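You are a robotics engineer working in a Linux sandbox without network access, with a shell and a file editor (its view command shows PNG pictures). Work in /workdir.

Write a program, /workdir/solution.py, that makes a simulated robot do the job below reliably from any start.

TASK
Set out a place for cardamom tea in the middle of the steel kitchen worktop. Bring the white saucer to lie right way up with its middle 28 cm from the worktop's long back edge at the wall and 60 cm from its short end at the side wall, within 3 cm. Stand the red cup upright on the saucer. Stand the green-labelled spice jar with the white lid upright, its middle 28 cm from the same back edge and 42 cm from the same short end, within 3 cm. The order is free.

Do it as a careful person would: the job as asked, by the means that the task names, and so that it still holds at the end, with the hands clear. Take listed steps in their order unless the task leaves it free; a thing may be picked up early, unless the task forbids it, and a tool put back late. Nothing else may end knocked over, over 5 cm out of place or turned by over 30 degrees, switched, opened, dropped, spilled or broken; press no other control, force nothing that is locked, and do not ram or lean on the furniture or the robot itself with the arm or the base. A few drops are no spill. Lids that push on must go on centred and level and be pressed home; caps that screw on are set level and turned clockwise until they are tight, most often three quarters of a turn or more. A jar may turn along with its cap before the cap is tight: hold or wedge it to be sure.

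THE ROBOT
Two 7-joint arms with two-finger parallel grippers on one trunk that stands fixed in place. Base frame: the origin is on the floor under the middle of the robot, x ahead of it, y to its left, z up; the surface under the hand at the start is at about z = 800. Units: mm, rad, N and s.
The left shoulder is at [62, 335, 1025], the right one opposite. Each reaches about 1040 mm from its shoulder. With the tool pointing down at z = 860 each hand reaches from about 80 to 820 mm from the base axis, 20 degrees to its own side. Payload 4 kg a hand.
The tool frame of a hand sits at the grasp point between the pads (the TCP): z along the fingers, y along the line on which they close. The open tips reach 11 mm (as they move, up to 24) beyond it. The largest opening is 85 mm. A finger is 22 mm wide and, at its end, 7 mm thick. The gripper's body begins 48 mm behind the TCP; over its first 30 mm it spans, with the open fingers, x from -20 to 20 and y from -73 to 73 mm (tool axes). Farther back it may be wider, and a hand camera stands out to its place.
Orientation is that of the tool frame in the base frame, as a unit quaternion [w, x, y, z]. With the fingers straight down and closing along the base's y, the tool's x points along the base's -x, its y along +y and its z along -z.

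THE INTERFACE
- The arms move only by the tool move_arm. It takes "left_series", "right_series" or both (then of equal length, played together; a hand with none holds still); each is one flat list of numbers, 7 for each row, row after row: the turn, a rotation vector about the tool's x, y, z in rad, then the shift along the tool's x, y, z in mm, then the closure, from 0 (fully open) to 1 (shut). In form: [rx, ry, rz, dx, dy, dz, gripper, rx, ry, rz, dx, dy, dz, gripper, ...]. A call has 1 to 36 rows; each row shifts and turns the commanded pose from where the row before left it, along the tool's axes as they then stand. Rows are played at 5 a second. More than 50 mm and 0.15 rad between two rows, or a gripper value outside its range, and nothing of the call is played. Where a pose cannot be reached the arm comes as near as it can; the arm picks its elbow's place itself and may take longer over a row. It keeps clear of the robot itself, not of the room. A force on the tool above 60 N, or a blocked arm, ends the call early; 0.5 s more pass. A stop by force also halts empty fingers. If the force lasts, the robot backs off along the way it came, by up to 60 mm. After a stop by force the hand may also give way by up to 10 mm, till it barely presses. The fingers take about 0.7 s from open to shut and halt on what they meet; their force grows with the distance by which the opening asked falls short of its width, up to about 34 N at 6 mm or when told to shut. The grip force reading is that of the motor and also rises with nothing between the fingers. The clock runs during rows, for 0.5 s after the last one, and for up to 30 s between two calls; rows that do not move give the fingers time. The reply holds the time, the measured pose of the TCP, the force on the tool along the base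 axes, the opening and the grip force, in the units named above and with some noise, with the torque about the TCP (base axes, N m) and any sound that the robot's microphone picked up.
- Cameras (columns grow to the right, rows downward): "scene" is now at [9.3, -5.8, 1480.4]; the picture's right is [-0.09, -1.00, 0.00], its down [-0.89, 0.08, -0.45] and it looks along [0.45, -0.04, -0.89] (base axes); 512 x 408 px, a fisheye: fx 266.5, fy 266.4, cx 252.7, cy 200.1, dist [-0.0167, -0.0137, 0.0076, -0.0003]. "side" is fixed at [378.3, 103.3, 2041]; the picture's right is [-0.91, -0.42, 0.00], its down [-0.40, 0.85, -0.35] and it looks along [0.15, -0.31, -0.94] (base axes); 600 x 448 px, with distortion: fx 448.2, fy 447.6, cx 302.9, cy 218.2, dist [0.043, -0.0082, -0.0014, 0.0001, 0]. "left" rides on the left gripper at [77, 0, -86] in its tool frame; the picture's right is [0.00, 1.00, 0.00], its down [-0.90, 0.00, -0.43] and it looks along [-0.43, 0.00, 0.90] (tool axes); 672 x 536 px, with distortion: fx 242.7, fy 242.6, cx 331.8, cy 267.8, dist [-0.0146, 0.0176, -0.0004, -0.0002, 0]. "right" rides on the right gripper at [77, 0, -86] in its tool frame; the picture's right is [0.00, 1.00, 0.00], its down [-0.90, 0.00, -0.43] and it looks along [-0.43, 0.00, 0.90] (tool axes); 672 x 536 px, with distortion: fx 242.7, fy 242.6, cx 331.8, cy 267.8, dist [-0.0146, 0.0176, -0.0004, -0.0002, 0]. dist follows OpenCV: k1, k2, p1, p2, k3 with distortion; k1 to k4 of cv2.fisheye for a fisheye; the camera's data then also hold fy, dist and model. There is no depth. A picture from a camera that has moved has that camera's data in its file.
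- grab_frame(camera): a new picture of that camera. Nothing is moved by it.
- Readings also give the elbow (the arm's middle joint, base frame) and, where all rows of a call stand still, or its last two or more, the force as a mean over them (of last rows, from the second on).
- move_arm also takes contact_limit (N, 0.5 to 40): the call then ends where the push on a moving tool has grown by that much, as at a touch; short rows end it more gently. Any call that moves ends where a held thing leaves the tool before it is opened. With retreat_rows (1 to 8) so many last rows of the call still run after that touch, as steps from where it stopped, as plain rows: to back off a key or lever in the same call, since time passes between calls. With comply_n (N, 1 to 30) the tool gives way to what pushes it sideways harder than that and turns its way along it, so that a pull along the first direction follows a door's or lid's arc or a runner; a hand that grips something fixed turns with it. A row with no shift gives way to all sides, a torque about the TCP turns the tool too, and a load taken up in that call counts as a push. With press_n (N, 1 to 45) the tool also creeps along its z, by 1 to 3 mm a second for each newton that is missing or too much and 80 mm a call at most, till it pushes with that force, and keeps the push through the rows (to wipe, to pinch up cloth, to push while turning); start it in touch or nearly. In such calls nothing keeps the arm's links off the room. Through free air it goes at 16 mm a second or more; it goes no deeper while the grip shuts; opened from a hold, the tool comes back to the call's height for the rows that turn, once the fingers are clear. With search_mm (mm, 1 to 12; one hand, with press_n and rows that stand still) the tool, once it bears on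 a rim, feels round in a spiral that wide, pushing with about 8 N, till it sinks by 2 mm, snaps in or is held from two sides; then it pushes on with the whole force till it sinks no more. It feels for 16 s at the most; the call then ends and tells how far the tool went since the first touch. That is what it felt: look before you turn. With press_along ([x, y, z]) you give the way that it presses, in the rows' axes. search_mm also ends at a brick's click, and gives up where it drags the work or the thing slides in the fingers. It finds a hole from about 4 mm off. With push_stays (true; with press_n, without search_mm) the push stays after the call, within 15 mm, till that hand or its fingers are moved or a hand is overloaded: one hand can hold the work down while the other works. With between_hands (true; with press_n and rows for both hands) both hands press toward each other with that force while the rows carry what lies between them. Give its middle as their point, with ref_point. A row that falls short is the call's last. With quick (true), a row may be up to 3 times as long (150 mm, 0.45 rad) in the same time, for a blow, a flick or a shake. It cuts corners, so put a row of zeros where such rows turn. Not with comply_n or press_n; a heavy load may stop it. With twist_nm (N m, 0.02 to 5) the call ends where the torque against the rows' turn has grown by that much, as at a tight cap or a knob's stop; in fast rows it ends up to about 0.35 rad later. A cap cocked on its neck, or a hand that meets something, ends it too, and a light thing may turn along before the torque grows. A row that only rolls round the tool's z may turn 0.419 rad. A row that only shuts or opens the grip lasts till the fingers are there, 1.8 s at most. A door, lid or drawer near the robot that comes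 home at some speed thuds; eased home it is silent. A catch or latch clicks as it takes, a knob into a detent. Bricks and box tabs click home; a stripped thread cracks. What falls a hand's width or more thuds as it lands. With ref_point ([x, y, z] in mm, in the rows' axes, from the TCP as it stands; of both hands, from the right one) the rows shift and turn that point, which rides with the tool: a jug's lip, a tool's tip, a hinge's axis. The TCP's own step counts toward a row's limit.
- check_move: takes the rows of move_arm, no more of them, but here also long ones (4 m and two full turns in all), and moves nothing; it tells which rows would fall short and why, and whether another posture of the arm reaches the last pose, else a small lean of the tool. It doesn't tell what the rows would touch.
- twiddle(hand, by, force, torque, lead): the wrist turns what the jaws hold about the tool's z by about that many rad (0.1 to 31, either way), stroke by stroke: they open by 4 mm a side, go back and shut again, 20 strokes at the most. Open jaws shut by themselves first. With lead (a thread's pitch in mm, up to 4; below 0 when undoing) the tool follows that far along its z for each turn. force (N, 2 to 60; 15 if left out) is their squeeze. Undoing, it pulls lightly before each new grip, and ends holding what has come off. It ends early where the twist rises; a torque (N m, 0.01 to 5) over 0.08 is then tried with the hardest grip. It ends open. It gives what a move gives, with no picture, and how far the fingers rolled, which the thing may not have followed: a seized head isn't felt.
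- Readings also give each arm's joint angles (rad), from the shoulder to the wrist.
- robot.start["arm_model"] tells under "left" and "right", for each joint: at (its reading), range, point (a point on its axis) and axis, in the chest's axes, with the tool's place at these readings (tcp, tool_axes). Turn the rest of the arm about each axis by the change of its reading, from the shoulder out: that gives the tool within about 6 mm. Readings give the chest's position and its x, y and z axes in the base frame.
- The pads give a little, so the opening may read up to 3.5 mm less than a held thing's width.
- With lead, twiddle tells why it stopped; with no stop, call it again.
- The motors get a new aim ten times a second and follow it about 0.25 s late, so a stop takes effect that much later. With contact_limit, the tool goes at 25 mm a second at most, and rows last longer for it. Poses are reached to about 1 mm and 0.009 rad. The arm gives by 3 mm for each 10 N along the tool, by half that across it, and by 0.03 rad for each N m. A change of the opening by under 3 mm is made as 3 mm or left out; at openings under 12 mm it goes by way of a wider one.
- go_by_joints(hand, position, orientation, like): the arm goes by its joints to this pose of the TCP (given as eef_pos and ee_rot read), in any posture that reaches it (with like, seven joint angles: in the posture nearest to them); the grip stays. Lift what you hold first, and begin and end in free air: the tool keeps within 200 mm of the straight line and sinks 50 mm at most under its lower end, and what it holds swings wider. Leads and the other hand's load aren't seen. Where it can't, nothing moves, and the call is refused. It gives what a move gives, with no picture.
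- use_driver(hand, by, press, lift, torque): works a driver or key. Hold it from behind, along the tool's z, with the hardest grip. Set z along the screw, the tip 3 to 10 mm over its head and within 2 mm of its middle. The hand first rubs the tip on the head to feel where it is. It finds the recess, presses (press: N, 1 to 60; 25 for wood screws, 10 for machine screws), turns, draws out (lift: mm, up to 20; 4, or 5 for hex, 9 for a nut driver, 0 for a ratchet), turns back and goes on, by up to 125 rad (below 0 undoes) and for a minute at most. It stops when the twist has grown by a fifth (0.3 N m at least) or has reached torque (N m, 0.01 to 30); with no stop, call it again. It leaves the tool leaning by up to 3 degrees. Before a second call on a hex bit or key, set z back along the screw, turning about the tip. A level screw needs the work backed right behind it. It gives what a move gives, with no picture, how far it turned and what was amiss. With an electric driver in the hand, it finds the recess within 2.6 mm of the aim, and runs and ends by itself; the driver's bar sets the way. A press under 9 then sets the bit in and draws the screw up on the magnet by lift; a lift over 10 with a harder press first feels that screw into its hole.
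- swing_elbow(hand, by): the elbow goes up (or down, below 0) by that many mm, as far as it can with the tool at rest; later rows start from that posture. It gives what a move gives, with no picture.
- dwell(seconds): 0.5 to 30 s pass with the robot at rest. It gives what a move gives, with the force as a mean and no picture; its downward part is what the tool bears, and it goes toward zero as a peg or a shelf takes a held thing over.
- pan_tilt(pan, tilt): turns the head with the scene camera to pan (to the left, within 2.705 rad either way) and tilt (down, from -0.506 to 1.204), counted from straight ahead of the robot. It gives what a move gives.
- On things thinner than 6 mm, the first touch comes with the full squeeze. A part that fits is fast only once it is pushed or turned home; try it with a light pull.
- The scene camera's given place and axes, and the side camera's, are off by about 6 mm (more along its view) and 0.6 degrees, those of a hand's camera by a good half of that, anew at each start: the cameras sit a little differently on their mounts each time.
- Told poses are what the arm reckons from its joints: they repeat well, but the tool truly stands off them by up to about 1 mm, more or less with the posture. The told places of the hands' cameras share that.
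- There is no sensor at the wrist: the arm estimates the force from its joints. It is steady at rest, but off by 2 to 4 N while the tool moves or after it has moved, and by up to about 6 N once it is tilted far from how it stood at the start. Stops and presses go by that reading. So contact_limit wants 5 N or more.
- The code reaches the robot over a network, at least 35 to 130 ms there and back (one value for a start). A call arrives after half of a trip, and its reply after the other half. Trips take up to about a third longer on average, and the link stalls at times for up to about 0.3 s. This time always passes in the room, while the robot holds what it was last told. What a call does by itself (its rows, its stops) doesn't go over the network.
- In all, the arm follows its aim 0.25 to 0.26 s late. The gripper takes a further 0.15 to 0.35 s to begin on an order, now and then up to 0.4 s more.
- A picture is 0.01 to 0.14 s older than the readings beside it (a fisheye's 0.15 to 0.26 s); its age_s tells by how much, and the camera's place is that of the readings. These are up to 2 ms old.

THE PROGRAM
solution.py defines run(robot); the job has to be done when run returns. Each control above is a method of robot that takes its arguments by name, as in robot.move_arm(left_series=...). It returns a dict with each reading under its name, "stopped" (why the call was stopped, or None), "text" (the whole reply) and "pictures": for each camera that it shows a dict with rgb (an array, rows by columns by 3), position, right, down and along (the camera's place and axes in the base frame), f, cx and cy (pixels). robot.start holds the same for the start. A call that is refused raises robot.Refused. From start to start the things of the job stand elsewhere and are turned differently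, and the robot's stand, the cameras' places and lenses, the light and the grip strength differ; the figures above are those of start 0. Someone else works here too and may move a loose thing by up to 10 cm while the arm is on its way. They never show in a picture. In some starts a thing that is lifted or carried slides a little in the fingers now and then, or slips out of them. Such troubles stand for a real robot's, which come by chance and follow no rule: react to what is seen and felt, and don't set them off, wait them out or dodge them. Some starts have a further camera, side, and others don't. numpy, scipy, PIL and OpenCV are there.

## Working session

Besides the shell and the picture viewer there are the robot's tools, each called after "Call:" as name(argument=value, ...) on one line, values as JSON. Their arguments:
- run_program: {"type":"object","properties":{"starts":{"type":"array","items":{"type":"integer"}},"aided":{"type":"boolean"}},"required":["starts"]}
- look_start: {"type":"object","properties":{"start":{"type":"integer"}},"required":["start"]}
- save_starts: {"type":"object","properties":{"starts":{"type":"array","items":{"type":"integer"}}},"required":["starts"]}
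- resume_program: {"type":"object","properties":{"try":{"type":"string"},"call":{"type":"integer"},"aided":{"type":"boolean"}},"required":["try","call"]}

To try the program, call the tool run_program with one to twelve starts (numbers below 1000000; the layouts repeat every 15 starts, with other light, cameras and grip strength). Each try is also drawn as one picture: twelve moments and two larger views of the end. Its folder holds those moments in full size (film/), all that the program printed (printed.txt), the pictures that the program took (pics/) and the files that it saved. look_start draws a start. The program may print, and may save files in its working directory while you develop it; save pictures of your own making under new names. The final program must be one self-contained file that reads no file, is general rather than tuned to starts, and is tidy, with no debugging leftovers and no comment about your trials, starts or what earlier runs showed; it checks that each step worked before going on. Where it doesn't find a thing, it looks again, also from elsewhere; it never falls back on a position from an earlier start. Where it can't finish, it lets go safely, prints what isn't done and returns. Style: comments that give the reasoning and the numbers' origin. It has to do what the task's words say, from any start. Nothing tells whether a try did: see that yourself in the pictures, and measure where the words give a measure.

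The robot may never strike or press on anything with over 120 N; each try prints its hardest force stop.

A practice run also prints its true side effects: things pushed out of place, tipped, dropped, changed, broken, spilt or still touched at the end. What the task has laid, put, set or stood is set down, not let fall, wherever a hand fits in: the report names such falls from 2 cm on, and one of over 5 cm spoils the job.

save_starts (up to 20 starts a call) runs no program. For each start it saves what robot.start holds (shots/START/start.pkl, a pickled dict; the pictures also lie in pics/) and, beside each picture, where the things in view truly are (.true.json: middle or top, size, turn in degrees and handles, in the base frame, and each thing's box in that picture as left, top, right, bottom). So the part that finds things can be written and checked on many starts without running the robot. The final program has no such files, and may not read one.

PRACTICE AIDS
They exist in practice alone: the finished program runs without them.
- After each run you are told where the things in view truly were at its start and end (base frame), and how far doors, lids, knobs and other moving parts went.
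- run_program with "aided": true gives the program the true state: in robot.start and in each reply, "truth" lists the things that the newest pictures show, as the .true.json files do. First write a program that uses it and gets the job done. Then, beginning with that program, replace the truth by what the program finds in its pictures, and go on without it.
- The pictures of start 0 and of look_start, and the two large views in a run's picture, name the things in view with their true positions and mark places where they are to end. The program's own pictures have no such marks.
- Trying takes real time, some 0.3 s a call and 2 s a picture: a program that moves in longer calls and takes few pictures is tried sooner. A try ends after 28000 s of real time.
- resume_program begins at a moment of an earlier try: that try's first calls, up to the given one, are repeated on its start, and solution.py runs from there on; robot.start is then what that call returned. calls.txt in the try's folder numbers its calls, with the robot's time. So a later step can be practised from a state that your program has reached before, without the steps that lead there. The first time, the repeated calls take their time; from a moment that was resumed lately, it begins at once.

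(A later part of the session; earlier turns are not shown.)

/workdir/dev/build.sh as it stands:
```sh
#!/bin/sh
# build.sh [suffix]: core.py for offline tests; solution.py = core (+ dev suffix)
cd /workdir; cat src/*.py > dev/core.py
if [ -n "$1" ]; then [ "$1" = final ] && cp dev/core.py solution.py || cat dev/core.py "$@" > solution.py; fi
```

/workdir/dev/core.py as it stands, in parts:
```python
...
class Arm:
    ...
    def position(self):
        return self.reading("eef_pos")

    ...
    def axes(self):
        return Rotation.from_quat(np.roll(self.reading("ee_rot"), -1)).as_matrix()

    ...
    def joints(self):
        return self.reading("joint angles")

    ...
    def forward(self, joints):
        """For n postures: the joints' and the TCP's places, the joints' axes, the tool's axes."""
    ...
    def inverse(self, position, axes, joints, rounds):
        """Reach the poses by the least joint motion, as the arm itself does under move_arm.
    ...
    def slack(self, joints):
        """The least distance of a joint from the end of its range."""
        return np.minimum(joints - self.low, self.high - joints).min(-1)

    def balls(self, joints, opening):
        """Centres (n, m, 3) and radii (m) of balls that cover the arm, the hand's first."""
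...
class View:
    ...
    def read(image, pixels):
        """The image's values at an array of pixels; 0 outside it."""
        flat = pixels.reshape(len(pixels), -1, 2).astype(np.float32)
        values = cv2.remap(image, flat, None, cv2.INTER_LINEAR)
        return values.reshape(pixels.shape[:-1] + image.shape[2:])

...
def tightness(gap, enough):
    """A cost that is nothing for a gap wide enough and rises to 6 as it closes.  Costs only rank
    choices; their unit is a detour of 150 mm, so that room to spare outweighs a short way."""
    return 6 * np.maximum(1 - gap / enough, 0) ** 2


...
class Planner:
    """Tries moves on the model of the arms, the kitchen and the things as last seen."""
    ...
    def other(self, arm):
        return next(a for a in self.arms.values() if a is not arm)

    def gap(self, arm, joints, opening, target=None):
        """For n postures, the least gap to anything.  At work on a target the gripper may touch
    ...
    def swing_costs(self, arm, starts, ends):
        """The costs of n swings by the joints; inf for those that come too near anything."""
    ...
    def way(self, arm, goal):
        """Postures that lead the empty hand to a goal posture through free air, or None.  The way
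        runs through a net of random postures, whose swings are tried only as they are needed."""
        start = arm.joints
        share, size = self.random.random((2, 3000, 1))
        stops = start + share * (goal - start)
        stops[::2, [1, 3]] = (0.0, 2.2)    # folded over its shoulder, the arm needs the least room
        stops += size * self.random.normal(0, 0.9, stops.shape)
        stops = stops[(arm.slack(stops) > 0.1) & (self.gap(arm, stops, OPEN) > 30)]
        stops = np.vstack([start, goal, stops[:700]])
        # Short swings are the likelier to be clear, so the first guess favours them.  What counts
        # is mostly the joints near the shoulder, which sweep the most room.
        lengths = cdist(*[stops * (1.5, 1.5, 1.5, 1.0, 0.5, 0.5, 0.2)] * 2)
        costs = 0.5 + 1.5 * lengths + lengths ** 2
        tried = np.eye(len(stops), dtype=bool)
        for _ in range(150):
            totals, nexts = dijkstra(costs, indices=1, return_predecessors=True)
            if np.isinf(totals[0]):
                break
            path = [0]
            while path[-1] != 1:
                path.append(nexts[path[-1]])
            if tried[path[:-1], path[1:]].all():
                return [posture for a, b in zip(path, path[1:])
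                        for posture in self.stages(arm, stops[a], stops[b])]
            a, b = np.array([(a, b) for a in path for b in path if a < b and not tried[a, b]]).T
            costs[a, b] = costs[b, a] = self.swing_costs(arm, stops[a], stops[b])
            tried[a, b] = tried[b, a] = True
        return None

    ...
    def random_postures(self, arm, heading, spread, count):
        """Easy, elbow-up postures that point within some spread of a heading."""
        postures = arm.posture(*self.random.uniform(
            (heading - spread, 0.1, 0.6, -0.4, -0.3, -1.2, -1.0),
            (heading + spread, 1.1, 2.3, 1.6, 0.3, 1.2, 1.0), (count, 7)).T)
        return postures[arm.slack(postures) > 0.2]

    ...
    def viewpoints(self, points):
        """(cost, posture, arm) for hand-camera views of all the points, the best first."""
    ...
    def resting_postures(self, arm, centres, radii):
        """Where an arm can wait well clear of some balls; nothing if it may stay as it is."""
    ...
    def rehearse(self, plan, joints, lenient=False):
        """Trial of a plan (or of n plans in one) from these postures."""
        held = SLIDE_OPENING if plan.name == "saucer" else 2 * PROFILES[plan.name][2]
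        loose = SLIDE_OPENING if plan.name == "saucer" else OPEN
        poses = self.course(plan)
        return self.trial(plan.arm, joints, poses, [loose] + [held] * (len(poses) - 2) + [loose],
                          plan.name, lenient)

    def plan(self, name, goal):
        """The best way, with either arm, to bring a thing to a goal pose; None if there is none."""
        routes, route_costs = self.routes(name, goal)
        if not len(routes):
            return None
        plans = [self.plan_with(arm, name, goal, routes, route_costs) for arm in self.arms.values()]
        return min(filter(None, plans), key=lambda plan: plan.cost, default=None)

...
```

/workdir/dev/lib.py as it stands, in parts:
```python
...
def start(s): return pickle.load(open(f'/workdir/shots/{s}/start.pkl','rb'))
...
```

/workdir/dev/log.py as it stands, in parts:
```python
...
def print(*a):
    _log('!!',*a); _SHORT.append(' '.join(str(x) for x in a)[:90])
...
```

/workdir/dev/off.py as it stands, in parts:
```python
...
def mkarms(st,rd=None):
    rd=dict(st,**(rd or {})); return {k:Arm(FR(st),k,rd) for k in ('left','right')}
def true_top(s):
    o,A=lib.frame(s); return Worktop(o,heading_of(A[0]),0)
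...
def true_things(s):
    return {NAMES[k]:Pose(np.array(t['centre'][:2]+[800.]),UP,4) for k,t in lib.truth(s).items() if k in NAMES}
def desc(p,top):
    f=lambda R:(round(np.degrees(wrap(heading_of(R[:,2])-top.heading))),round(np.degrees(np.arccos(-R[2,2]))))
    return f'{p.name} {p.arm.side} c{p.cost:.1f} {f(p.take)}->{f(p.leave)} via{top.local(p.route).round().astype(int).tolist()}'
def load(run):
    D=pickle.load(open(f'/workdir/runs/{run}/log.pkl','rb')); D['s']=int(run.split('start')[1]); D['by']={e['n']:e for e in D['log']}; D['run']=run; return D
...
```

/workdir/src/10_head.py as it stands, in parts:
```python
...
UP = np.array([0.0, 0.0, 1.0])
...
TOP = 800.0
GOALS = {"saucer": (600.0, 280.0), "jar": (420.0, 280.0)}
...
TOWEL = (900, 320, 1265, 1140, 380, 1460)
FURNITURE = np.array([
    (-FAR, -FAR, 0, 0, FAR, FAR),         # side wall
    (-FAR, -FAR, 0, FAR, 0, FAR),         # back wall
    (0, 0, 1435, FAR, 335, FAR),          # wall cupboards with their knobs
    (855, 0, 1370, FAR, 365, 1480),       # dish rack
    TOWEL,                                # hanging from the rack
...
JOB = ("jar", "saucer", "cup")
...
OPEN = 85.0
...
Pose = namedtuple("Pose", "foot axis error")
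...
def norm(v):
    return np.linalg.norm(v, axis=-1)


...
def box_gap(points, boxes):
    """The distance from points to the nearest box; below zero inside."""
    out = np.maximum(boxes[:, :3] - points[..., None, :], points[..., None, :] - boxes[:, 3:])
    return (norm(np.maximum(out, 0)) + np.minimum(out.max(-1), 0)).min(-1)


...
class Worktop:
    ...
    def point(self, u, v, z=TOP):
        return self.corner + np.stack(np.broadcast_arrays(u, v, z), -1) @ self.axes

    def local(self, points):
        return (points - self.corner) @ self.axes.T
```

```bash
cd /workdir && cp solution.py dev/final_run014.py && cat dev/res.py dev/off.py | head -70; grep -nE "^(TOWEL|FURNITURE|COUNTER|SINK|RACK)" solution.py; sed -n 885,925p solution.py; sed -n 1328,1397p solution.py
cat > solution.py <<'E'
import pickle
def run(robot):
    pickle.dump({a:b for a,b in robot.start.items() if a!='pictures'},open('state.pkl','wb'))
    print({a:b for a,b in robot.start.items() if 'joint' in a or 'eef' in a or 'elbow' in a})
E
```

```text
_AM={'arm_model': {'left': {'at': [0.35064, 0.27768, 0.67597, 1.66731, -0.18204, 1.25978, -2.77822], 'range': [[-3.05433, 3.05433], [-2.19911, 2.19911], [-3.05433, 3.05433], [0.03491, 2.53073], [-3.05433, 3.05433], [-2.04204, 2.04204], [-3.05433, 3.05433]], 'point': [[60.0, 330.0, -128.4], [61.8, 335.0, 0.0], [118.2, 321.2, 202.3], [174.2, 295.4, 403.6], [361.7, 359.8, 338.8], [456.1, 395.4, 306.4], [456.3, 395.1, 139.0]], 'axis': [[0.0, 0.0, -1.0], [0.3434, 0.9392, 0.0], [0.2574, -0.0941, 0.9617], [-0.2972, 0.9393, 0.1715], [0.8904, 0.3375, -0.3055], [-0.3548, 0.935, -0.001], [0.0008, -0.0007, -1.0]], 'slides': [False, False, False, False, False, False, False], 'tcp': [456.4, 395.0, -3.1], 'tool_axes': [[-1.0, 0.0007, -0.0008], [0.0007, 1.0, -0.0007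], [0.0008, -0.0007, -1.0]]}, 'right': {'at': [0.28327, 0.37176, -0.36722, 1.39452, 0.13247, 1.39975, 2.49163], 'range': [[-3.05433, 3.05433], [-2.19911, 2.19911], [-3.05433, 3.05433], [0.03491, 2.53073], [-3.05433, 3.05433], [-2.04204, 2.04204], [-3.05433, 3.05433]], 'point': [[60.0, -330.0, -128.4], [61.5, -335.2, 0.0], [136.6, -319.9, 196.0], [206.3, -293.4, 392.9], [366.1, -164.0, 358.2], [449.1, -100.7, 340.1], [448.9, -100.5, 172.7]], 'axis': [[0.0, 0.0, 1.0], [-0.2795, 0.9601, 0.0], [-0.3487, -0.1015, -0.9317], [-0.582, 0.8026, 0.1304], [-0.7844, -0.5965, 0.1703], [-0.6053, 0.796, 0.0002], [0.0002, 0.0, 1.0]], 'slides': [False, False, False, False, False, False, False], 'tcp': [448.9, -100.5, 30.6], 'tool_axes': [[-1.0, -0.0001, 0.0002], [-0.0001, 1.0, 0.0], [-0.0002, 0.0, -1.0]]}}, 'chest axes': [[1.0, 0.0, 0.0], [0.0, 1.0, 0.0], [0.0, 0.0, 1.0]], 'chest position': [0.2, -0.1, 1024.8]}

_Ri=_R.__init__
def _ri(s,r):
    _Ri(s,r); _log(sorted(r.start)); s.start={**_AM,'pictures':{},**r.start}
_R.__init__=_ri
from core import *
import lib,pickle,glob,json,time
from PIL import Image
np.set_printoptions(suppress=True,linewidth=170,precision=2)
class FR:
    def __init__(s,st): s.start=st
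def mkarms(st,rd=None):
    rd=dict(st,**(rd or {})); return {k:Arm(FR(st),k,rd) for k in ('left','right')}
def true_top(s):
    o,A=lib.frame(s); return Worktop(o,heading_of(A[0]),0)
def grid(ims,cols,w=None,name='o'):
    if w: ims=[cv2.resize(i,(w,int(w*ims[0].shape[0]/ims[0].shape[1])),interpolation=cv2.INTER_AREA) for i in ims]
    ims=list(ims)+[ims[0]*0]*(-len(ims)%cols)
    Image.fromarray(np.vstack([np.hstack(ims[i:i+cols]) for i in range(0,len(ims),cols)])).save(f'/workdir/pics/{name}.png')
def showmask(v,rgb):
    im=rgb.copy(); cv2.drawContours(im,cv2.findContours((v.free<.5).astype(np.uint8),cv2.RETR_LIST,1)[0],-1,(255,0,255),1); return im
NAMES={'saucer':'saucer','cup':'cup','cardamom jar':'jar','hand soap bottle':'bottle'}
def true_things(s):
    return {NAMES[k]:Pose(np.array(t['centre'][:2]+[800.]),UP,4) for k,t in lib.truth(s).items() if k in NAMES}
def desc(p,top):
    f=lambda R:(round(np.degrees(wrap(heading_of(R[:,2])-top.heading))),round(np.degrees(np.arccos(-R[2,2]))))
    return f'{p.name} {p.arm.side} c{p.cost:.1f} {f(p.take)}->{f(p.leave)} via{top.local(p.route).round().astype(int).tolist()}'
def load(run):
    D=pickle.load(open(f'/workdir/runs/{run}/log.pkl','rb')); D['s']=int(run.split('start')[1]); D['by']={e['n']:e for e in D['log']}; D['run']=run; return D
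def rawview(D,e,sh=np.zeros(3)):
    p=dict(e['pic']); p['rgb']=cv2.imdecode(p['rgb'],1); A=mkarms(D['start'],e['rd'])
    v=View(e['cam'],p,A,sh); v.rgb=p['rgb']; v.arms=A; return v
def mounts(D):
    if 'M' not in D:
        D['M']={k:Mount(None) for k in('left','right')};D['H']={'left':[],'right':[]}
        for e in D['log']:
            k=e['cam']
            if k in D['M'] and e['rd'][k+'_grip_width']>83 and len(D['H'][k])<6:
                v=rawview(D,e);m=D['M'][k];m.arm=v.arms[k];m.refine(v);D['H'][k].append(m.shift)
    return D['M']
def mkview(D,e): return rawview(D,e,mounts(D)[e['cam']].shift if e['cam'] in('left','right') else 0)
def draw(im,v,name,foot,axis,col=(255,0,255)):
    for pts,_,c in [outline(name,np.array([foot],float),np.array([axis],float),v.position)]:
        for x,y in v.project(pts[c>0]): cv2.circle(im,(int(round(x)),int(round(y))),1,col,-1)
def tfoot(e,n): t=e['truth'][n]; return np.array(t['centre'][:2]+[t['foot_top_z'][0]])
31:SINK = (1085.0, 125.0, 1515.0, 465.0)      # its basin: u0, v0, u1, v1
36:COUNTER = np.array([(0, 0, 0, FAR, DEPTH, TOP)])
38:TOWEL = (900, 320, 1265, 1140, 380, 1460)
39:FURNITURE = np.array([
                and (expected(fit) or (plain and fit.score + fit.edged > 1.2)))

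    def likeliest(fits):
        # Things seldom move or fall, so that has to explain the picture clearly better.
        return max(filter(convincing, fits), default=None,
                   key=lambda fit: fit.score + 0.15 * expected(fit) + 0.15 * (fit.axis[2] == 1))

    spots = [spot + SAUCER_FLOOR * UP * (off_saucer(spot) < 35) for spot in spots]
    fits = [fit_standing(view, name, spot) for spot in spots]
    standing = likeliest(fits)
    if name in ("cup", "jar") and not (standing and standing.edged > 0.85):
        for spot in spots[:2] + spots[2:][-1:]:    # the largest patches and where it was
            fits += fit_fallen(view, name, spot, off_saucer(spot) < 95)
    return likeliest(fits)


def has_gone(view, name, known):
    """Whether a picture shows the place where a thing was, and no trace of its outline there."""
    pose = known[name]
    for other in set(known) - {name, "saucer"}:
        view = view.without(silhouette(view, other, known[other]))
    spacing = (pose.error + view.error_at(pose.foot)) / 4
    fit = best_fit(view, name, pose.foot + spacing * lattice(4, 4, 0), pose.axis, spacing)
    return fit.in_sight > 0.45 and fit.edged < 0.3    # bare steel gives 0.1, a thing over 0.65


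# ---------------------------------------------------------------------------------------------
# Planning
# ---------------------------------------------------------------------------------------------

# Things travel so low that one that slips lands while it is still between the pads.  The cup has
# to clear the saucer's 16 mm rim, even after sliding a little.
CARRY_HEIGHTS = {"saucer": 0.0, "jar": 20.0, "cup": 28.0}
# The saucer is wider than the jaws and too low to get a finger under, so it is slid, by two
# fingertips set in it.  This far apart they span 54 mm of its 76 mm floor, so that the trailing
# one holds it flat when the leading one meets the slope.
SLIDE_OPENING = 40.0
# The gap between the arm's balls and anything else is at least a hand camera's error, and if
# possible a thing's radius.
LEAST_GAP, EASY_GAP = 4.0, 35.0
# The slack between a joint and the end of its range covers the error of the forecast posture.
    def __init__(self, robot):
        self.robot = robot
        self.readings = dict(robot.start)
        self.arms = {side: Arm(robot, side, self.readings) for side in ("left", "right")}
        self.mounts = {side: Mount(arm) for side, arm in self.arms.items()}
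        self.things = {}
        self.planner = Planner(self.arms, None, self.things)

    @property
    def worktop(self):
        return self.planner.worktop

    # ----- looking -----

    def view(self, camera):
        picture = self.robot.grab_frame(camera=camera)["pictures"][camera]
        if camera not in self.arms:
            return View(camera, picture, self.arms)
        if self.arms[camera].opening > OPEN - 2:
            self.mounts[camera].refine(View(camera, picture, self.arms))
        return View(camera, picture, self.arms, self.mounts[camera].shift)

    def head_view(self, pan, tilt=0.8):
        self.readings.update(self.robot.pan_tilt(pan=float(np.clip(pan, -2.7, 2.7)), tilt=tilt))
        return self.view("scene")

    def look(self, view, names=THINGS):
        """Bring the things' poses up to date from a picture; returns the names that it shows."""
        shown = set()
        for name in names:
            old = self.things.get(name)
            fit = find_thing(view, name, self.worktop, self.things)
            if fit is not None:
                shown.add(name)
                new = Pose(fit.foot, fit.axis, view.error_at(fit.foot) / fit.in_sight)
                # A poorer view only overrules a better one where the thing has plainly moved.
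                if (old is None or new.error < max(1.3 * old.error, 7)
                        or norm(new.foot - old.foot) > 1.5 * new.error + old.error):
                    self.things[name] = new
            elif view.on_hand and old:    # from farther off, furniture might be hiding it
                if old.error < WELL_KNOWN and has_gone(view, name, self.things):
                    del self.things[name]
        return shown

    def expect(self, view, name):
        """Look at a picture that ought to show a thing; its pose is forgotten if it does not."""
        if name not in self.look(view):
            self.things.pop(name, None)
        return name in self.things

    def doubt(self, names):
        """Count these things as only roughly known, so that they are looked at afresh."""
        self.things.update({name: self.things[name]._replace(error=ROUGHLY) for name in names})

    def hand_view(self, points):
        """Take a hand camera to where it sees these points; None if neither can get there."""
        for _, posture, arm in self.planner.viewpoints(np.array(points)):
            try:
                self.make_way(arm, posture[None])
                self.go(arm, posture)
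                return self.view(arm.side)
            except Setback as setback:
                print("Trying another viewpoint:", setback)
        return None

    def find_worktop(self):
        """Find the worktop roughly, with the arms at rest.  They will trust this frame to keep
        them off the walls, so it is only accepted if at least two of the things stand on it."""
        views = [self.view(side) for side in self.arms]
        for pans in ((-0.9, 0.0, 0.9), (1.8, 2.7, -2.7, -1.8)):    # each picture spans 1.9 rad
```

Call:
resume_program(try="014_start119", call=34)

```text
start 119: the program ran to its end; ended at 73 s after 0 calls; force stops 0; side effects: none; picture: runs/015_start119/film.png
truly, at the start (base frame, mm): saucer middle [473.0, 416.0, 808.0], turned 152.0 degrees; kitchen counter top [870.0, 163.0, 800.0], turned -45.0 degrees; cup middle [635.0, 239.0, 845.0], turned 153.0 degrees; cardamom jar middle [950.0, -200.0, 845.0], turned -17.0 degrees; dish cloth middle [483.0, 446.0, 1373.0], its own corners [[396.0, 509.0, 1374.0], [546.0, 366.0, 1397.0], [565.0, 370.0, 1276.0], [412.0, 526.0, 1276.0]], 18% lying open; intercom handset middle [663.0, 677.0, 1120.0], turned -45.0 degrees
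truly, at the end (base frame, mm): saucer middle [473.0, 416.0, 808.0], turned 152.0 degrees; kitchen counter top [870.0, 163.0, 800.0], turned -45.0 degrees; cup middle [635.0, 239.0, 845.0], turned 153.0 degrees; cardamom jar middle [958.0, 64.0, 845.0], turned -2.0 degrees; right tall wall cupboard door middle [1103.0, -56.0, 1714.0], turned to 0.0 degrees (shut 0.0, open 105.0); saucer middle [1266.0, -49.0, 1464.0], turned -45.0 degrees
truly, parts that move: right pantry door turns from 0 (shut) to 105 (open) degrees: 0 at the start, 0 to 0 on the way, 0 at the end; right tall wall cupboard door turns from 0 (shut) to 105 (open) degrees: 0 at the start, 0 to 0 on the way, 0 at the end
{'left_eef_pos': [450.9, 302.7, 925.6], 'left_joint angles': [2.32, -1.03, 1.435, 1.899, 1.018, 1.515, 2.042], 'left_elbow': [311.1, 584.2, 1247.0], 'right_eef_pos': [914.8, -319.5, 1503.1], 'right_joint angles': [-0.115, 0.644, -0.244, 0.75, 0.4, -0.08, -0.393], 'right_elbow': [309.0, -365.0, 1361.9]}
```

```bash
cd /workdir && cp dev/final_run014.py solution.py && md5sum solution.py && ls runs | tail -2 && ls shots | wc -l && grep -n "^class Arm" -A75 solution.py | head -130
```

```text
522e86d56b1381991e56110a9541865b  solution.py
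014_start128
015_start119
20
210:class Arm:
211-    """One arm: a model that works on many postures at once, its readings and its commands."""
212-
213-    def __init__(self, robot, side, readings):
214-        self.robot, self.side, self.readings = robot, side, readings
215-        model = robot.start["arm_model"][side]
216-        chest = np.array(robot.start["chest axes"], float)
217-        self.zero = np.array(model["at"])
218-        self.low, self.high = np.array(model["range"]).T
219-        self.links = (np.array(model["point"] + [model["tcp"]]) @ chest
220-                      + robot.start["chest position"])
221-        self.spindles = unit(np.array(model["axis"]) @ chest)
222-        self.tool = Rotation.from_matrix((np.array(model["tool_axes"]) @ chest).T).as_matrix()
223-        self.skews = np.array([np.cross(np.eye(3), axis) for axis in self.spindles])
224-        self.shoulder = self.links[1]
225-        # Rows count from the commanded pose, which is not told, so it is kept track of here.
226-        self.aim = (self.position, self.axes)
227-        self.asked_opening = min(self.opening, OPEN)
228-
229-    def reading(self, name):
230-        return np.array(self.readings[f"{self.side}_{name}"], float)
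231-
232-    @property
233-    def position(self):
234-        return self.reading("eef_pos")
235-
236-    @property
237-    def axes(self):
238-        return Rotation.from_quat(np.roll(self.reading("ee_rot"), -1)).as_matrix()
239-
240-    @property
241-    def joints(self):
242-        return self.reading("joint angles")
243-
244-    @property
245-    def opening(self):
246-        return float(self.reading("grip_width"))
247-
248-    @property
249-    def holding(self):
250-        return self.opening > self.asked_opening + 3
251-
252-    def forward(self, joints):
253-        """For n postures: the joints' and the TCP's places, the joints' axes, the tool's axes."""
254-        change = (np.atleast_2d(joints) - self.zero)[..., None, None]
255-        n = len(change)
256-        frame = np.broadcast_to(np.eye(3), (n, 3, 3))
257-        places, spindles = np.empty((n, 8, 3)), np.empty((n, 7, 3))
258-        places[:, 0] = self.links[0]
259-        for j, skew in enumerate(self.skews):
260-            spindles[:, j] = frame @ self.spindles[j]
261-            frame = frame @ (np.eye(3) + np.sin(change[:, j]) * skew
262-                             + (1 - np.cos(change[:, j])) * (skew @ skew))
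263-            places[:, j + 1] = places[:, j] + frame @ (self.links[j + 1] - self.links[j])
264-        return places, spindles, frame @ self.tool
265-
266-    def inverse(self, position, axes, joints, rounds):
267-        """Reach the poses by the least joint motion, as the arm itself does under move_arm.
268-        Returns the postures and by how much they miss, a radian counting as 300 mm."""
269-        for remaining in range(rounds, -1, -1):
270-            places, spindles, tool = self.forward(joints)
271-            miss = np.hstack([(position - places[:, 7]) / 300, turn_between(tool, axes)])
272-            if remaining:
273-                effect = np.dstack([np.cross(spindles, places[:, 7:] - places[:, :7]) / 300,
274-                                    spindles])
275-                damped = np.swapaxes(effect, 1, 2) @ effect + 1e-3 * np.eye(6)
276-                step = (effect @ np.linalg.solve(damped, miss[..., None]))[..., 0]
277-                step /= np.maximum(1, np.abs(step).max(1, keepdims=True) / 0.4)
278-                joints = np.clip(joints + step, self.low, self.high)
279-        return joints, 300 * norm(miss)
280-
281-    def posture(self, heading, lean, bend, wrist, swivel=0.0, twist=0.0, roll=0.0):
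282-        """Joint angles for an arm that points along a heading with its elbow up.  The two arms
283-        are mirrored, so the joints that turn about the links count opposite ways."""
284-        sign = np.sign(self.spindles[0, 2])
285-        return np.stack(np.broadcast_arrays(sign * (heading + swivel), lean, sign * swivel, bend,
```

```bash
cd /workdir && sed -n 28,62p solution.py; ls shots; cat dev/lib.py | head -30; cat > dev/w1.py <<'E'
from off import *
st=pickle.load(open('/workdir/shots/14/start.pkl','rb'))
rd=pickle.load(open('/workdir/runs/015_start119/state.pkl','rb'))
rd={k:v for k,v in rd.items() if k!='arm_model'}
A=mkarms(st,rd); top=true_top(14)
T={'saucer':Pose(np.array([473,416,800.]),UP,6),'cup':Pose(np.array([635,239,800.]),UP,6),'jar':Pose(np.array([958,64,800.]),UP,4),'bottle':Pose(top.point(600,80),UP,8)}
P=Planner(A,top,T); a=A['left']
print('gap now',P.gap(a,a.joints[None],OPEN), top.local(a.forward(a.joints)[0][0]))
c,r=a.balls(a.joints,OPEN); l=top.local(c)
for i,b in enumerate(FURNITURE): print(i,b,(box_gap(l,b[None])-r)[0,:-3].min().round())
print('layer',(box_gap(l,P.LAYER)-r)[0,:-3].min())
for k in range(8):
    t=time.time(); p=P.plan('saucer',Pose(top.point(*GOALS['saucer']),UP,0)); t1=time.time()
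    w=P.way(p.arm,p.joints); print(desc(p,top),p.joints,'gap',P.gap(p.arm,p.joints[None],OPEN),'way',w and len(w),round(t1-t,1),round(time.time()-t1,1))
E
cd dev && python w1.py
```

```text
# The kitchen's built-in furniture, measured in pictures from the corner of the walls.
LENGTH, DEPTH = 1865.0, 530.0              # the worktop
SINK = (1085.0, 125.0, 1515.0, 465.0)      # its basin: u0, v0, u1, v1
DADO = 1168.0                              # the top of the tiles' border
ROOM_DEPTH = 1700.0                        # up to the partition opposite the worktop
# What the arms keep off, as boxes (u0, v0, z0, u1, v1, z1) rounded outward.
FAR = 4000.0
COUNTER = np.array([(0, 0, 0, FAR, DEPTH, TOP)])
WORK_AREA = np.array([(0, 0, 0, SINK[0], DEPTH, FAR)])    # over the worktop, up to the basin
TOWEL = (900, 320, 1265, 1140, 380, 1460)
FURNITURE = np.array([
    (-FAR, -FAR, 0, 0, FAR, FAR),         # side wall
    (-FAR, -FAR, 0, FAR, 0, FAR),         # back wall
    (0, 0, 1435, FAR, 335, FAR),          # wall cupboards with their knobs
    (855, 0, 1370, FAR, 365, 1480),       # dish rack
    TOWEL,                                # hanging from the rack
    (1020, 0, 1000, 1100, 80, 1230),      # intercom
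    (1200, 0, TOP, 1600, 280, 1050),      # tap and washing-up things
    (0, 1070, 0, 620, FAR, 915),          # fridge
    (0, ROOM_DEPTH, 0, FAR, FAR, FAR),    # partition
], float)

# Every thing is round: (height, radius at the foot, radius at the top), measured in pictures.
PROFILES = {"saucer": (16.0, 32.0, 56.8), "cup": (90.0, 28.5, 33.3),
            "jar": (90.0, 33.8, 35.2), "bottle": (170.0, 26.0, 26.0)}
SAUCER_FLOOR = 4.0           # the height of the dish's flat floor
JOB = ("jar", "saucer", "cup")
THINGS = (*JOB, "bottle")    # the soap bottle is only an obstacle

# The gripper, from its description.
OPEN = 85.0
FINGER_HALF_WIDTH = 11.0
CAMERA_PLACE = np.array([77.0, 0.0, -86.0])
CAMERA_AXES = np.array([[0, 1, 0], [-0.9, 0, -0.43], [-0.43, 0, 0.9]])
0
1
10
11
12
13
14
15
16
17
18
19
2
3
4
5
6
7
8
9
import json,glob,pickle,numpy as np,cv2
from PIL import Image
class Cam:
    def __init__(s,p):
        s.rgb=p.get('rgb'); s.pos=np.array(p['position'],float)
        R=np.array([p['right'],p['down'],p['along']],float)
        U,_,V=np.linalg.svd(R); s.R=U@V
        s.f=np.array([p['f'],p.get('fy',p['f'])]); s.c=np.array([p['cx'],p['cy']]); s.d=np.array(p.get('dist',[0]*5),float); s.fish=p.get('model')=='fisheye'
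    def proj(s,P):
        q=(np.asarray(P,float)-s.pos)@s.R.T
        x,y,z=q[...,0],q[...,1],q[...,2]
        if s.fish:
            r=np.hypot(x,y)+1e-9; t=np.arctan2(r,z); k=s.d
            td=t*(1+k[0]*t**2+k[1]*t**4+k[2]*t**6+k[3]*t**8)
            uv=np.stack([x/r*td,y/r*td],-1); ok=t<1.3
        else:
            ok=z>1; z=np.where(ok,z,1); x=x/z;y=y/z; r2=x*x+y*y; k=s.d
            g=1+k[0]*r2+k[1]*r2**2+k[4]*r2**3
            uv=np.stack([x*g+2*k[2]*x*y+k[3]*(r2+2*x*x),y*g+k[2]*(r2+2*y*y)+2*k[3]*x*y],-1)
        uv=uv*s.f+s.c
        return np.where(ok[...,None],uv,-1e4)
    def ray(s,uv):
        uv=np.asarray(uv,float).reshape(-1,1,2); K=np.array([[s.f[0],0,s.c[0]],[0,s.f[1],s.c[1]],[0,0,1]])
        n=(cv2.fisheye.undistortPoints(uv,K,s.d) if s.fish else cv2.undistortPointsIter(uv,K,s.d,None,None,(3,50,1e-9))).reshape(-1,2)
        d=np.c_[n,np.ones(len(n))]@s.R
        return d/np.linalg.norm(d,axis=1,keepdims=True)
def start(s): return pickle.load(open(f'/workdir/shots/{s}/start.pkl','rb'))
def truth(s):
    out={}
    for f in glob.glob(f'/workdir/shots/{s%15}/pics/*.true.json'):
gap now [-22.16] [[1240.91  724.88  896.4 ]
 [1235.51  724.7  1024.8 ]
 [1235.71  544.25 1133.14]
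 [1242.97  367.31 1246.82]
 [1045.77  434.83 1240.64]
 [ 945.22  467.64 1234.65]
 [ 945.29  467.65 1067.15]
 [ 945.33  467.6   925.15]]
0 [-4000. -4000.     0.     0.  4000.  4000.] 883.0
1 [-4000. -4000.     0.  4000.     0.  4000.] 282.0
2 [   0.    0. 1435. 4000.  335. 4000.] 98.0
3 [ 855.    0. 1370. 4000.  365. 1480.] 27.0
4 [ 900.  320. 1265. 1140.  380. 1460.] -22.0
5 [1020.    0. 1000. 1100.   80. 1230.] 235.0
6 [1200.    0.  800. 1600.  280. 1050.] 111.0
7 [   0. 1070.    0.  620. 4000.  915.] 618.0
8 [   0. 1700.    0. 4000. 4000. 4000.] 982.0
layer 18.0362159582005
saucer left c6.6 (-48, 40)->(-123, 40) via[[914, 166, 800], [775, 135, 800]] [ 1.06  0.64  1.05  1.82  0.18  1.01 -1.71] gap [57.09] way None 6.4 4.3
saucer left c6.2 (-48, 40)->(-108, 30) via[[901, 224, 800], [761, 193, 800]] [ 1.06  0.64  1.05  1.82  0.18  1.01 -1.71] gap [57.09] way None 6.5 4.4
saucer left c6.1 (-18, 40)->(-123, 30) via[[901, 224, 800], [761, 193, 800]] [ 0.7   0.79  0.84  1.4   0.07  1.46 -2.  ] gap [57.09] way None 6.5 4.7
saucer left c5.8 (-33, 40)->(-108, 40) via[[901, 224, 800], [761, 193, 800]] [ 0.92  0.76  1.03  1.61  0.06  1.23 -1.79] gap [57.09] way None 6.3 4.4
saucer left c6.6 (-33, 30)->(-93, 50) via[[901, 224, 800], [761, 193, 800]] [ 0.8   0.59  0.92  1.65  0.06  1.19 -1.75] gap [49.19] way None 6.4 4.4
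saucer left c6.6 (-33, 50)->(-108, 40) via[[914, 166, 800], [775, 135, 800]] [ 0.99  0.91  1.08  1.56  0.07  1.29 -1.83] gap [49.83] way None 6.3 4.8
saucer left c5.6 (-33, 30)->(-123, 30) via[[901, 224, 800], [761, 193, 800]] [ 0.8   0.59  0.92  1.65  0.06  1.19 -1.75] gap [49.19] way None 6.3 4.3
saucer left c5.9 (-18, 30)->(-108, 40) via[[901, 224, 800], [761, 193, 800]] [ 0.62  0.64  0.77  1.49  0.06  1.36 -1.97] gap [29.3] way None 6.5 4.7
```

```bash
cd /workdir/dev && cat > w2.py <<'E'
exec(open('w1.py').read().split("print('gap now'")[0])
goal=np.array([0.8,0.59,0.92,1.65,0.06,1.19,-1.75]); start=a.joints
share, size = P.random.random((2, 3000, 1))
stops = start + share * (goal - start)
stops[::2, [1, 3]] = (0.0, 2.2)
stops += size * P.random.normal(0, 0.9, stops.shape)
stops = stops[(a.slack(stops) > 0.1) & (P.gap(a, stops, OPEN) > 30)]
print(len(stops)); stops=stops[:700]
t=time.time(); c0=P.swing_costs(a,start,stops); c1=P.swing_costs(a,goal,stops); print(time.time()-t)
print(np.isfinite(c0).sum(),np.isfinite(c1).sum(),np.isfinite(c0+c1).sum())
W=np.array((1.5, 1.5, 1.5, 1.0, 0.5, 0.5, 0.2))
for c,q in((c0,start),(c1,goal)):
    d=norm((stops-q)*W); o=np.argsort(d)[:25]; print(d[o]); print(c[o]); print(stops[np.argsort(c)[:8]])
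print(P.gap(a,np.linspace(start,goal,30),OPEN))
E
python w2.py
```

```text
984
10.001703977584839
585 610 546
[0.79 0.81 0.81 0.82 0.86 0.9  0.9  0.91 0.93 0.93 0.94 0.94 0.95 0.95 0.96 0.96 0.97 0.98 1.03 1.03 1.04 1.04 1.05 1.06 1.06]
[23.51   inf 17.88 20.86 17.52 19.08 15.35 20.76 20.88 23.05 20.51   inf 19.33 20.63 19.66 17.68 21.73 25.87 18.01 19.76 21.21 27.96 18.07 17.75   inf]
[[ 2.13 -0.02  1.47  2.06  1.    1.54  1.87]
 [ 2.17 -0.02  1.25  2.14  0.89  1.6   2.01]
 [ 2.08  0.18  1.49  2.07  0.95  1.55  1.89]
 [ 2.22 -0.11  1.39  2.1   1.02  1.62  1.82]
 [ 2.2   0.03  1.31  2.19  0.98  1.6   2.04]
 [ 2.31 -0.13  1.41  1.96  1.05  1.46  1.91]
 [ 2.21  0.01  1.42  2.14  0.9   1.54  1.92]
 [ 2.07  0.04  1.17  2.13  1.16  1.72  2.19]]
[0.09 0.14 0.18 0.25 0.38 0.41 0.42 0.42 0.43 0.44 0.47 0.47 0.48 0.48 0.51 0.53 0.54 0.56 0.57 0.58 0.58 0.58 0.59 0.61 0.62]
[0.58 0.52 0.59 1.33 0.85 1.72 1.26 1.11  inf 2.62 0.89 0.93 1.49 1.7  0.97 0.92 0.92 0.82 1.01 1.8  1.46 1.05 1.39 0.87 2.44]
[[ 0.86  0.53  0.94  1.66  0.1   1.2  -1.6 ]
 [ 0.78  0.61  0.97  1.64  0.1   1.26 -1.75]
 [ 0.86  0.5   0.92  1.62  0.15  1.16 -1.56]
 [ 0.92  0.84  1.15  1.72  0.13  1.42 -1.57]
 [ 0.96  0.42  0.97  1.67  0.16  1.22 -1.35]
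 [ 1.06  0.35  0.93  1.9   0.36  1.21 -1.65]
 [ 1.07  0.69  0.82  1.62  0.21  1.19 -1.59]
 [ 0.88  0.29  0.78  1.7   0.22  1.05 -1.66]]
[-22.16 -23.15 -11.94   3.21  19.72  17.71  22.77  35.76  53.98  58.89  60.57  63.89  60.31  57.08  56.26  57.61  55.46  48.05  40.87  35.71  33.11  33.51  37.13  41.85
  42.59  45.05  52.38  64.09  59.87  49.47]
```

```bash
cd /workdir && f=$(grep -l "def swing_costs" src/*.py) && echo $f && cp dev/core.py dev/core_old.py && python - "$f" <<'E'
import sys
p=sys.argv[1]; s=open(p).read()
old='''        # A swing may begin or end in a tight place, but gets hardly any tighter on the way.
        clear = [gap.min() > min(15, gap[0] - 3, gap[-1] - 3) for gap in gaps]
'''
new='''        clear = [not has_bottleneck(gap) for gap in gaps]
'''
assert old in s; s=s.replace(old,new)
old='''def tool_axes(toward, tilt, axis):'''
new='''def has_bottleneck(gaps):
    """Whether the gaps along a swing narrow to under 15 mm and widen again: it may begin or end
    in a tight place, but must not pass one.  Dips of 3 mm come from taking the arm as balls."""
    before, after = np.maximum.accumulate(gaps), np.maximum.accumulate(gaps[::-1])[::-1]
    return np.any((gaps < 15) & (gaps < np.minimum(before, after) - 3))


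def tool_axes(toward, tilt, axis):'''
assert old in s; s=s.replace(old,new)
old='''        for _ in range(150):
            totals, nexts'''
new='''        for remaining in range(150, -1, -1):
            if not remaining:    # all swings out of a tight place are dear, so take the best so far
                costs[~tried] = np.inf
            totals, nexts'''
assert old in s; s=s.replace(old,new)
open(p,'w').write(s)
E
dev/build.sh; cd dev && python w1.py | tail -8 | sed 's/.*gap/gap/'; grep -ln "duck" t*.py x*.py
```

```text
src/60_plan.py
gap [57.09] way 3 7.1 4.8
gap [57.09] way 3 6.9 4.7
gap [57.09] way 3 6.9 5.0
gap [57.09] way 3 6.9 4.8
gap [49.19] way 2 6.9 4.9
gap [49.83] way 3 7.0 5.4
gap [49.19] way 3 7.0 4.8
gap [29.3] way 3 6.9 4.9
```

```bash
cd /workdir/dev && cat > w3.py <<'E'
# all way() queries of an imagined whole job, from every recorded start posture; old and new search
import sys
from off import *
import core_old
S={s:lib.start(s) for s in range(20)}
for f in glob.glob('/workdir/runs/*/log.pkl'):
    s=int(f.split('start')[1].split('/')[0])
    if s not in S:
        try: d=pickle.load(open(f,'rb'))['start']
        except Exception: continue
        if 'arm_model' in d and d.get('time_s',0)==0: S[s]=d
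part=int(sys.argv[1]); n=fo=fn=0
for s in sorted(S)[part::2]:
    st=S[s]; A=mkarms(st); top=true_top(s%15); T=true_things(s%15); P=Planner(A,top,T); O=core_old.Planner(A,top,T)
    if not set(JOB)<=set(T): continue
    def put(a,q):
        a.readings[a.side+'_joint angles']=q; pl,_,R=a.forward(q); a.readings[a.side+'_eef_pos']=pl[0,7]
    def go(a,q,why):
        global n,fo,fn
        w=P.way(a,q); o=O.way(a,q); n+=1; fo+=o is None; fn+=w is None
        if w is None or o is None: print(s,why,a.side,'old',o and len(o),'new',w and len(w),'gaps',P.gap(a,np.array([a.joints,q]),OPEN),flush=True)
        if w: put(a,q)
        return w
    def make_way(a,qs):
        c,r=a.balls(qs,OPEN); b=P.other(a)
        for q in P.resting_postures(b,c.reshape(-1,3),np.tile(r,len(c))):
            if go(b,q,'rest'): break
    for a in A.values():
        pl=top.local(a.forward(a.joints)[0][0])
        if box_gap(np.linspace(pl[3],pl[5],9),np.array([TOWEL])).min()<100:
            q=a.joints[None]; p,_,R=a.forward(q); p=p[:,7]
            for d in (min(TOP+125-a.position[2],0)*UP, max(TOWEL[4]+100-pl[5,1],0)*top.axes[1]):
                for k in range(20): p=p+d/20; q,_=a.inverse(p,R,q,3)
            put(a,q[0])
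    for _,q,a in P.viewpoints(top.point(np.array([0,0,500]),np.array([0,450,0]))):
        make_way(a,q[None])
        if go(a,q,'view'): break
    for name in JOB:
        g=Pose(T['saucer'].foot+4*UP,UP,0.) if name=='cup' else Pose(top.point(*GOALS[name]),UP,0.)
        p=P.plan(name,g)
        if p:
            qs=P.rehearse(p,p.joints[None])[1][0]; make_way(p.arm,qs)
            if go(p.arm,p.joints,name): put(p.arm,qs[-1])
        T[name]=g._replace(error=4)
print('starts',len(sorted(S)[part::2]),'queries',n,'old fails',fo,'new fails',fn)
E
export OMP_NUM_THREADS=1 OPENBLAS_NUM_THREADS=1; (timeout 570 python w3.py 0 > /tmp/w0 2>&1 & timeout 570 python w3.py 1 > /tmp/w1 2>&1; wait); cat /tmp/w0 /tmp/w1
```

```text
10 rest left old None new None gaps [-30.05 103.41]
10 rest left old None new None gaps [-30.05 119.03]
10 rest left old None new 3 gaps [-30.05 122.81]
starts 19 queries 90 old fails 3 new fails 2
13 cup left old None new 2 gaps [73.96 57.09]
starts 19 queries 91 old fails 1 new fails 0
```

```bash
cd /workdir/dev && cat > w4.py <<'E'
from off import *
s=10; st=lib.start(s); A=mkarms(st); top=true_top(s); T=true_things(s); P=Planner(A,top,T); a=A['left']
def put(a,q):
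    a.readings[a.side+'_joint angles']=q; pl,_,R=a.forward(q); a.readings[a.side+'_eef_pos']=pl[0,7]
def rep():
    print(a.joints, top.local(a.forward(a.joints)[0][0]).round().tolist())
    c,r=a.balls(a.joints,OPEN); l=top.local(c)
    print([(i,int((box_gap(l,b[None])-r)[0,:-3].min()),int((box_gap(l,b[None])-r)[0,:-3].argmin())) for i,b in enumerate(np.vstack([FURNITURE,P.LAYER]))],len(r),P.gap(a,a.joints[None],OPEN))
rep()
pl=top.local(a.forward(a.joints)[0][0])
if box_gap(np.linspace(pl[3],pl[5],9),np.array([TOWEL])).min()<100:
    q=a.joints[None]; p,_,R=a.forward(q); p=p[:,7]
    for d in (min(TOP+125-a.position[2],0)*UP, max(TOWEL[4]+100-pl[5,1],0)*top.axes[1]):
        for k in range(20): p=p+d/20; q,_=a.inverse(p,R,q,3)
    put(a,q[0]); rep()
start=a.joints
stops=start+P.random.random((3000,1))*P.random.normal(0,.9,(3000,7))
stops = stops[(a.slack(stops) > 0.1) & (P.gap(a, stops, OPEN) > 30)][:500]
c=P.swing_costs(a,start,stops); print(len(stops),np.isfinite(c).sum()); print(stops[np.argsort(c)[:5]]-start)
G=P.random_postures(a,0.,2.4,400); G=G[P.gap(a,G,OPEN)>100][:12]
for g in G:
    t=time.time(); w=P.way(a,g); print(g,w and len(w),round(time.time()-t,1))
E
python w4.py; ls ../runs | grep -E "start(10|25|40|55|115)$"
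```

```text
[ 2.33 -0.76  1.38  1.51  0.75  1.75  2.27] [[1241.0, 725.0, 897.0], [1236.0, 725.0, 1025.0], [1232.0, 580.0, 1178.0], [1236.0, 441.0, 1335.0], [1033.0, 462.0, 1376.0], [929.0, 471.0, 1395.0], [929.0, 471.0, 1227.0], [929.0, 471.0, 1085.0]]
[(0, 867, 30), (1, 346, 36), (2, 71, 34), (3, 12, 36), (4, 5, 34), (5, 299, 36), (6, 225, 36), (7, 638, 12), (8, 967, 40), (9, 171, 40)] 44 [5.17]
[ 2.36 -0.93  1.55  1.89  0.95  1.4   2.08] [[1241.0, 725.0, 897.0], [1236.0, 725.0, 1025.0], [1228.0, 556.0, 1151.0], [1227.0, 391.0, 1281.0], [1030.0, 451.0, 1252.0], [929.0, 480.0, 1234.0], [929.0, 480.0, 1067.0], [929.0, 480.0, 925.0]]
[(0, 867, 30), (1, 302, 36), (2, 80, 35), (3, 10, 35), (4, -30, 34), (5, 249, 36), (6, 152, 36), (7, 599, 14), (8, 976, 40), (9, 17, 6)] 44 [-30.05]
207 132
[[-0.09  0.38 -0.05  0.08  0.08 -0.07  0.  ]
 [ 0.    0.33 -0.02 -0.02  0.08  0.15 -0.06]
 [-0.09  0.37  0.05 -0.1  -0.14  0.08  0.11]
 [-0.02  0.34 -0.05  0.02  0.12 -0.03  0.22]
 [-0.31  0.34 -0.03 -0.02  0.03 -0.06 -0.16]]
[-1.96  0.24  0.21  1.73  0.96  0.08 -0.98] 4 3.9
[-2.14  0.37  0.09  1.27 -0.46 -0.16 -0.87] 4 4.6
[-1.9   0.32 -0.05  1.98 -0.92 -0.37 -0.49] 7 7.3
[-2.41  0.19 -0.25  1.67 -0.85  0.72 -0.34] 4 4.2
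[-1.87  0.2  -0.05  0.61  0.79  1.28 -0.34] 4 3.1
[-2.15  0.13 -0.23  1.7  -0.15  1.47 -0.34] 4 4.1
[ 0.67  0.17  0.19  1.19 -0.44 -0.28  0.63] 4 4.4
[-1.78  1.01 -0.14  0.85 -0.66 -0.28 -0.87] 5 9.1
[-2.31  0.79 -0.15  1.03 -1.02  1.5  -0.65] 6 6.0
[ 0.36  0.17 -0.1   0.69  0.01 -0.02  0.03] 3 4.5
[-2.56  0.23 -0.18  0.89 -0.01  1.34  0.76] 4 4.3
[ 0.69  0.31 -0.15  0.92 -0.19 -0.39 -0.51] 4 4.6
005_start40
010_start55
013_start115
```

```bash
cd /workdir && cp dev/core.py dev/core_old.py && python - <<'E'
p='src/60_plan.py'; s=open(p).read()
old='''        # Short swings are the likelier to be clear, so the first guess favours them.  What counts
        # is mostly the joints near the shoulder, which sweep the most room.
        lengths = cdist(*[stops * (1.5, 1.5, 1.5, 1.0, 0.5, 0.5, 0.2)] * 2)
        costs = 0.5 + 1.5 * lengths + lengths ** 2
'''
new='''        # Short swings between roomy postures are the likelier to be clear, so the first guess
        # favours them.  What counts is mostly the joints near the shoulder, which sweep the most.
        lengths = cdist(*[stops * (1.5, 1.5, 1.5, 1.0, 0.5, 0.5, 0.2)] * 2)
        tight = tightness(self.gap(arm, stops, OPEN), 60)
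        costs = 0.5 + (1.5 + tight + tight[:, None]) * lengths + lengths ** 2
'''
assert old in s; open(p,'w').write(s.replace(old,new))
E
dev/build.sh; cd dev; export OMP_NUM_THREADS=1 OPENBLAS_NUM_THREADS=1; (timeout 570 python w3.py 0 > /tmp/w0 2>&1 & timeout 570 python w3.py 1 > /tmp/w1 2>&1; wait); cat /tmp/w0 /tmp/w1
```

```text
10 rest left old None new None gaps [-30.05 103.41]
10 rest left old None new None gaps [-30.05 119.03]
starts 19 queries 90 old fails 2 new fails 2
starts 19 queries 91 old fails 0 new fails 0
```

```bash
cd /workdir/dev && cat > w5.py <<'E'
import sys
exec(open('w4.py').read().split("start=a.joints")[0].replace("rep()\n","pass\n").replace("def pass","def rep()"))
import core_old
G=P.random_postures(a,0.,2.4,1500); G=G[P.gap(a,G,OPEN)>25][:40]
Q=core_old.Planner(A,top,T) if sys.argv[1]=='old' else P
t=time.time(); W=[Q.way(a,g) for g in G]
cost=[P.swing_costs(a,np.array([a.joints]+w[:-1]),np.array(w)).sum() for w in W if w]
print(sys.argv[1],'fails',sum(w is None for w in W),'of',len(G),'stages',np.mean([len(w) for w in W if w]),'cost',np.median(cost),'s each',(time.time()-t)/len(G))
E
export OMP_NUM_THREADS=1 OPENBLAS_NUM_THREADS=1; python w5.py old & python w5.py new; wait; python w1.py | tail -8 | sed 's/.*gap/gap/'
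```

```text
new fails 2 of 40 stages 3.9210526315789473 cost 16.333269631284928 s each 0.8593697190284729
old fails 2 of 40 stages 4.2105263157894735 cost 14.974827273252737 s each 4.409312605857849
gap [57.09] way 3 7.0 0.6
gap [57.09] way 3 7.0 1.0
gap [57.09] way 3 6.9 1.1
gap [57.09] way 4 6.8 1.2
gap [49.19] way 3 7.0 1.1
gap [49.83] way 3 6.9 0.9
gap [49.19] way 2 6.9 1.1
gap [29.3] way 3 7.0 1.1
```

```bash
cd /workdir && python - <<'E'
p='src/60_plan.py'; s=open(p).read()
old="    # all swings out of a tight place are dear, so take the best so far"
assert old in s; open(p,'w').write(s.replace(old,"    # enough searching: settle for the best way known to be clear"))
E
dev/build.sh final && python -c "import solution" && awk 'length>100' solution.py | wc -l && diff dev/final_run014.py solution.py; md5sum solution.py
```

```text
0
953a954,960
> def has_bottleneck(gaps):
>     """Whether the gaps along a swing narrow to under 15 mm and widen again: it may begin or end
>     in a tight place, but must not pass one.  Dips of 3 mm come from taking the arm as balls."""
>     before, after = np.maximum.accumulate(gaps), np.maximum.accumulate(gaps[::-1])[::-1]
>     return np.any((gaps < 15) & (gaps < np.minimum(before, after) - 3))
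> 
> 
1034,1035c1041
<         # A swing may begin or end in a tight place, but gets hardly any tighter on the way.
<         clear = [gap.min() > min(15, gap[0] - 3, gap[-1] - 3) for gap in gaps]
---
>         clear = [not has_bottleneck(gap) for gap in gaps]
1049,1050c1055,1056
<         # Short swings are the likelier to be clear, so the first guess favours them.  What counts
<         # is mostly the joints near the shoulder, which sweep the most room.
---
>         # Short swings between roomy postures are the likelier to be clear, so the first guess
>         # favours them.  What counts is mostly the joints near the shoulder, which sweep the most.
1052c1058,1059
<         costs = 0.5 + 1.5 * lengths + lengths ** 2
---
>         tight = tightness(self.gap(arm, stops, OPEN), 60)
>         costs = 0.5 + (1.5 + tight + tight[:, None]) * lengths + lengths ** 2
1054c1061,1063
<         for _ in range(150):
---
>         for remaining in range(150, -1, -1):
>             if not remaining:    # enough searching: settle for the best way known to be clear
>                 costs[~tried] = np.inf
5265de5f3f90c5700367b2b749142eaa  solution.py
```

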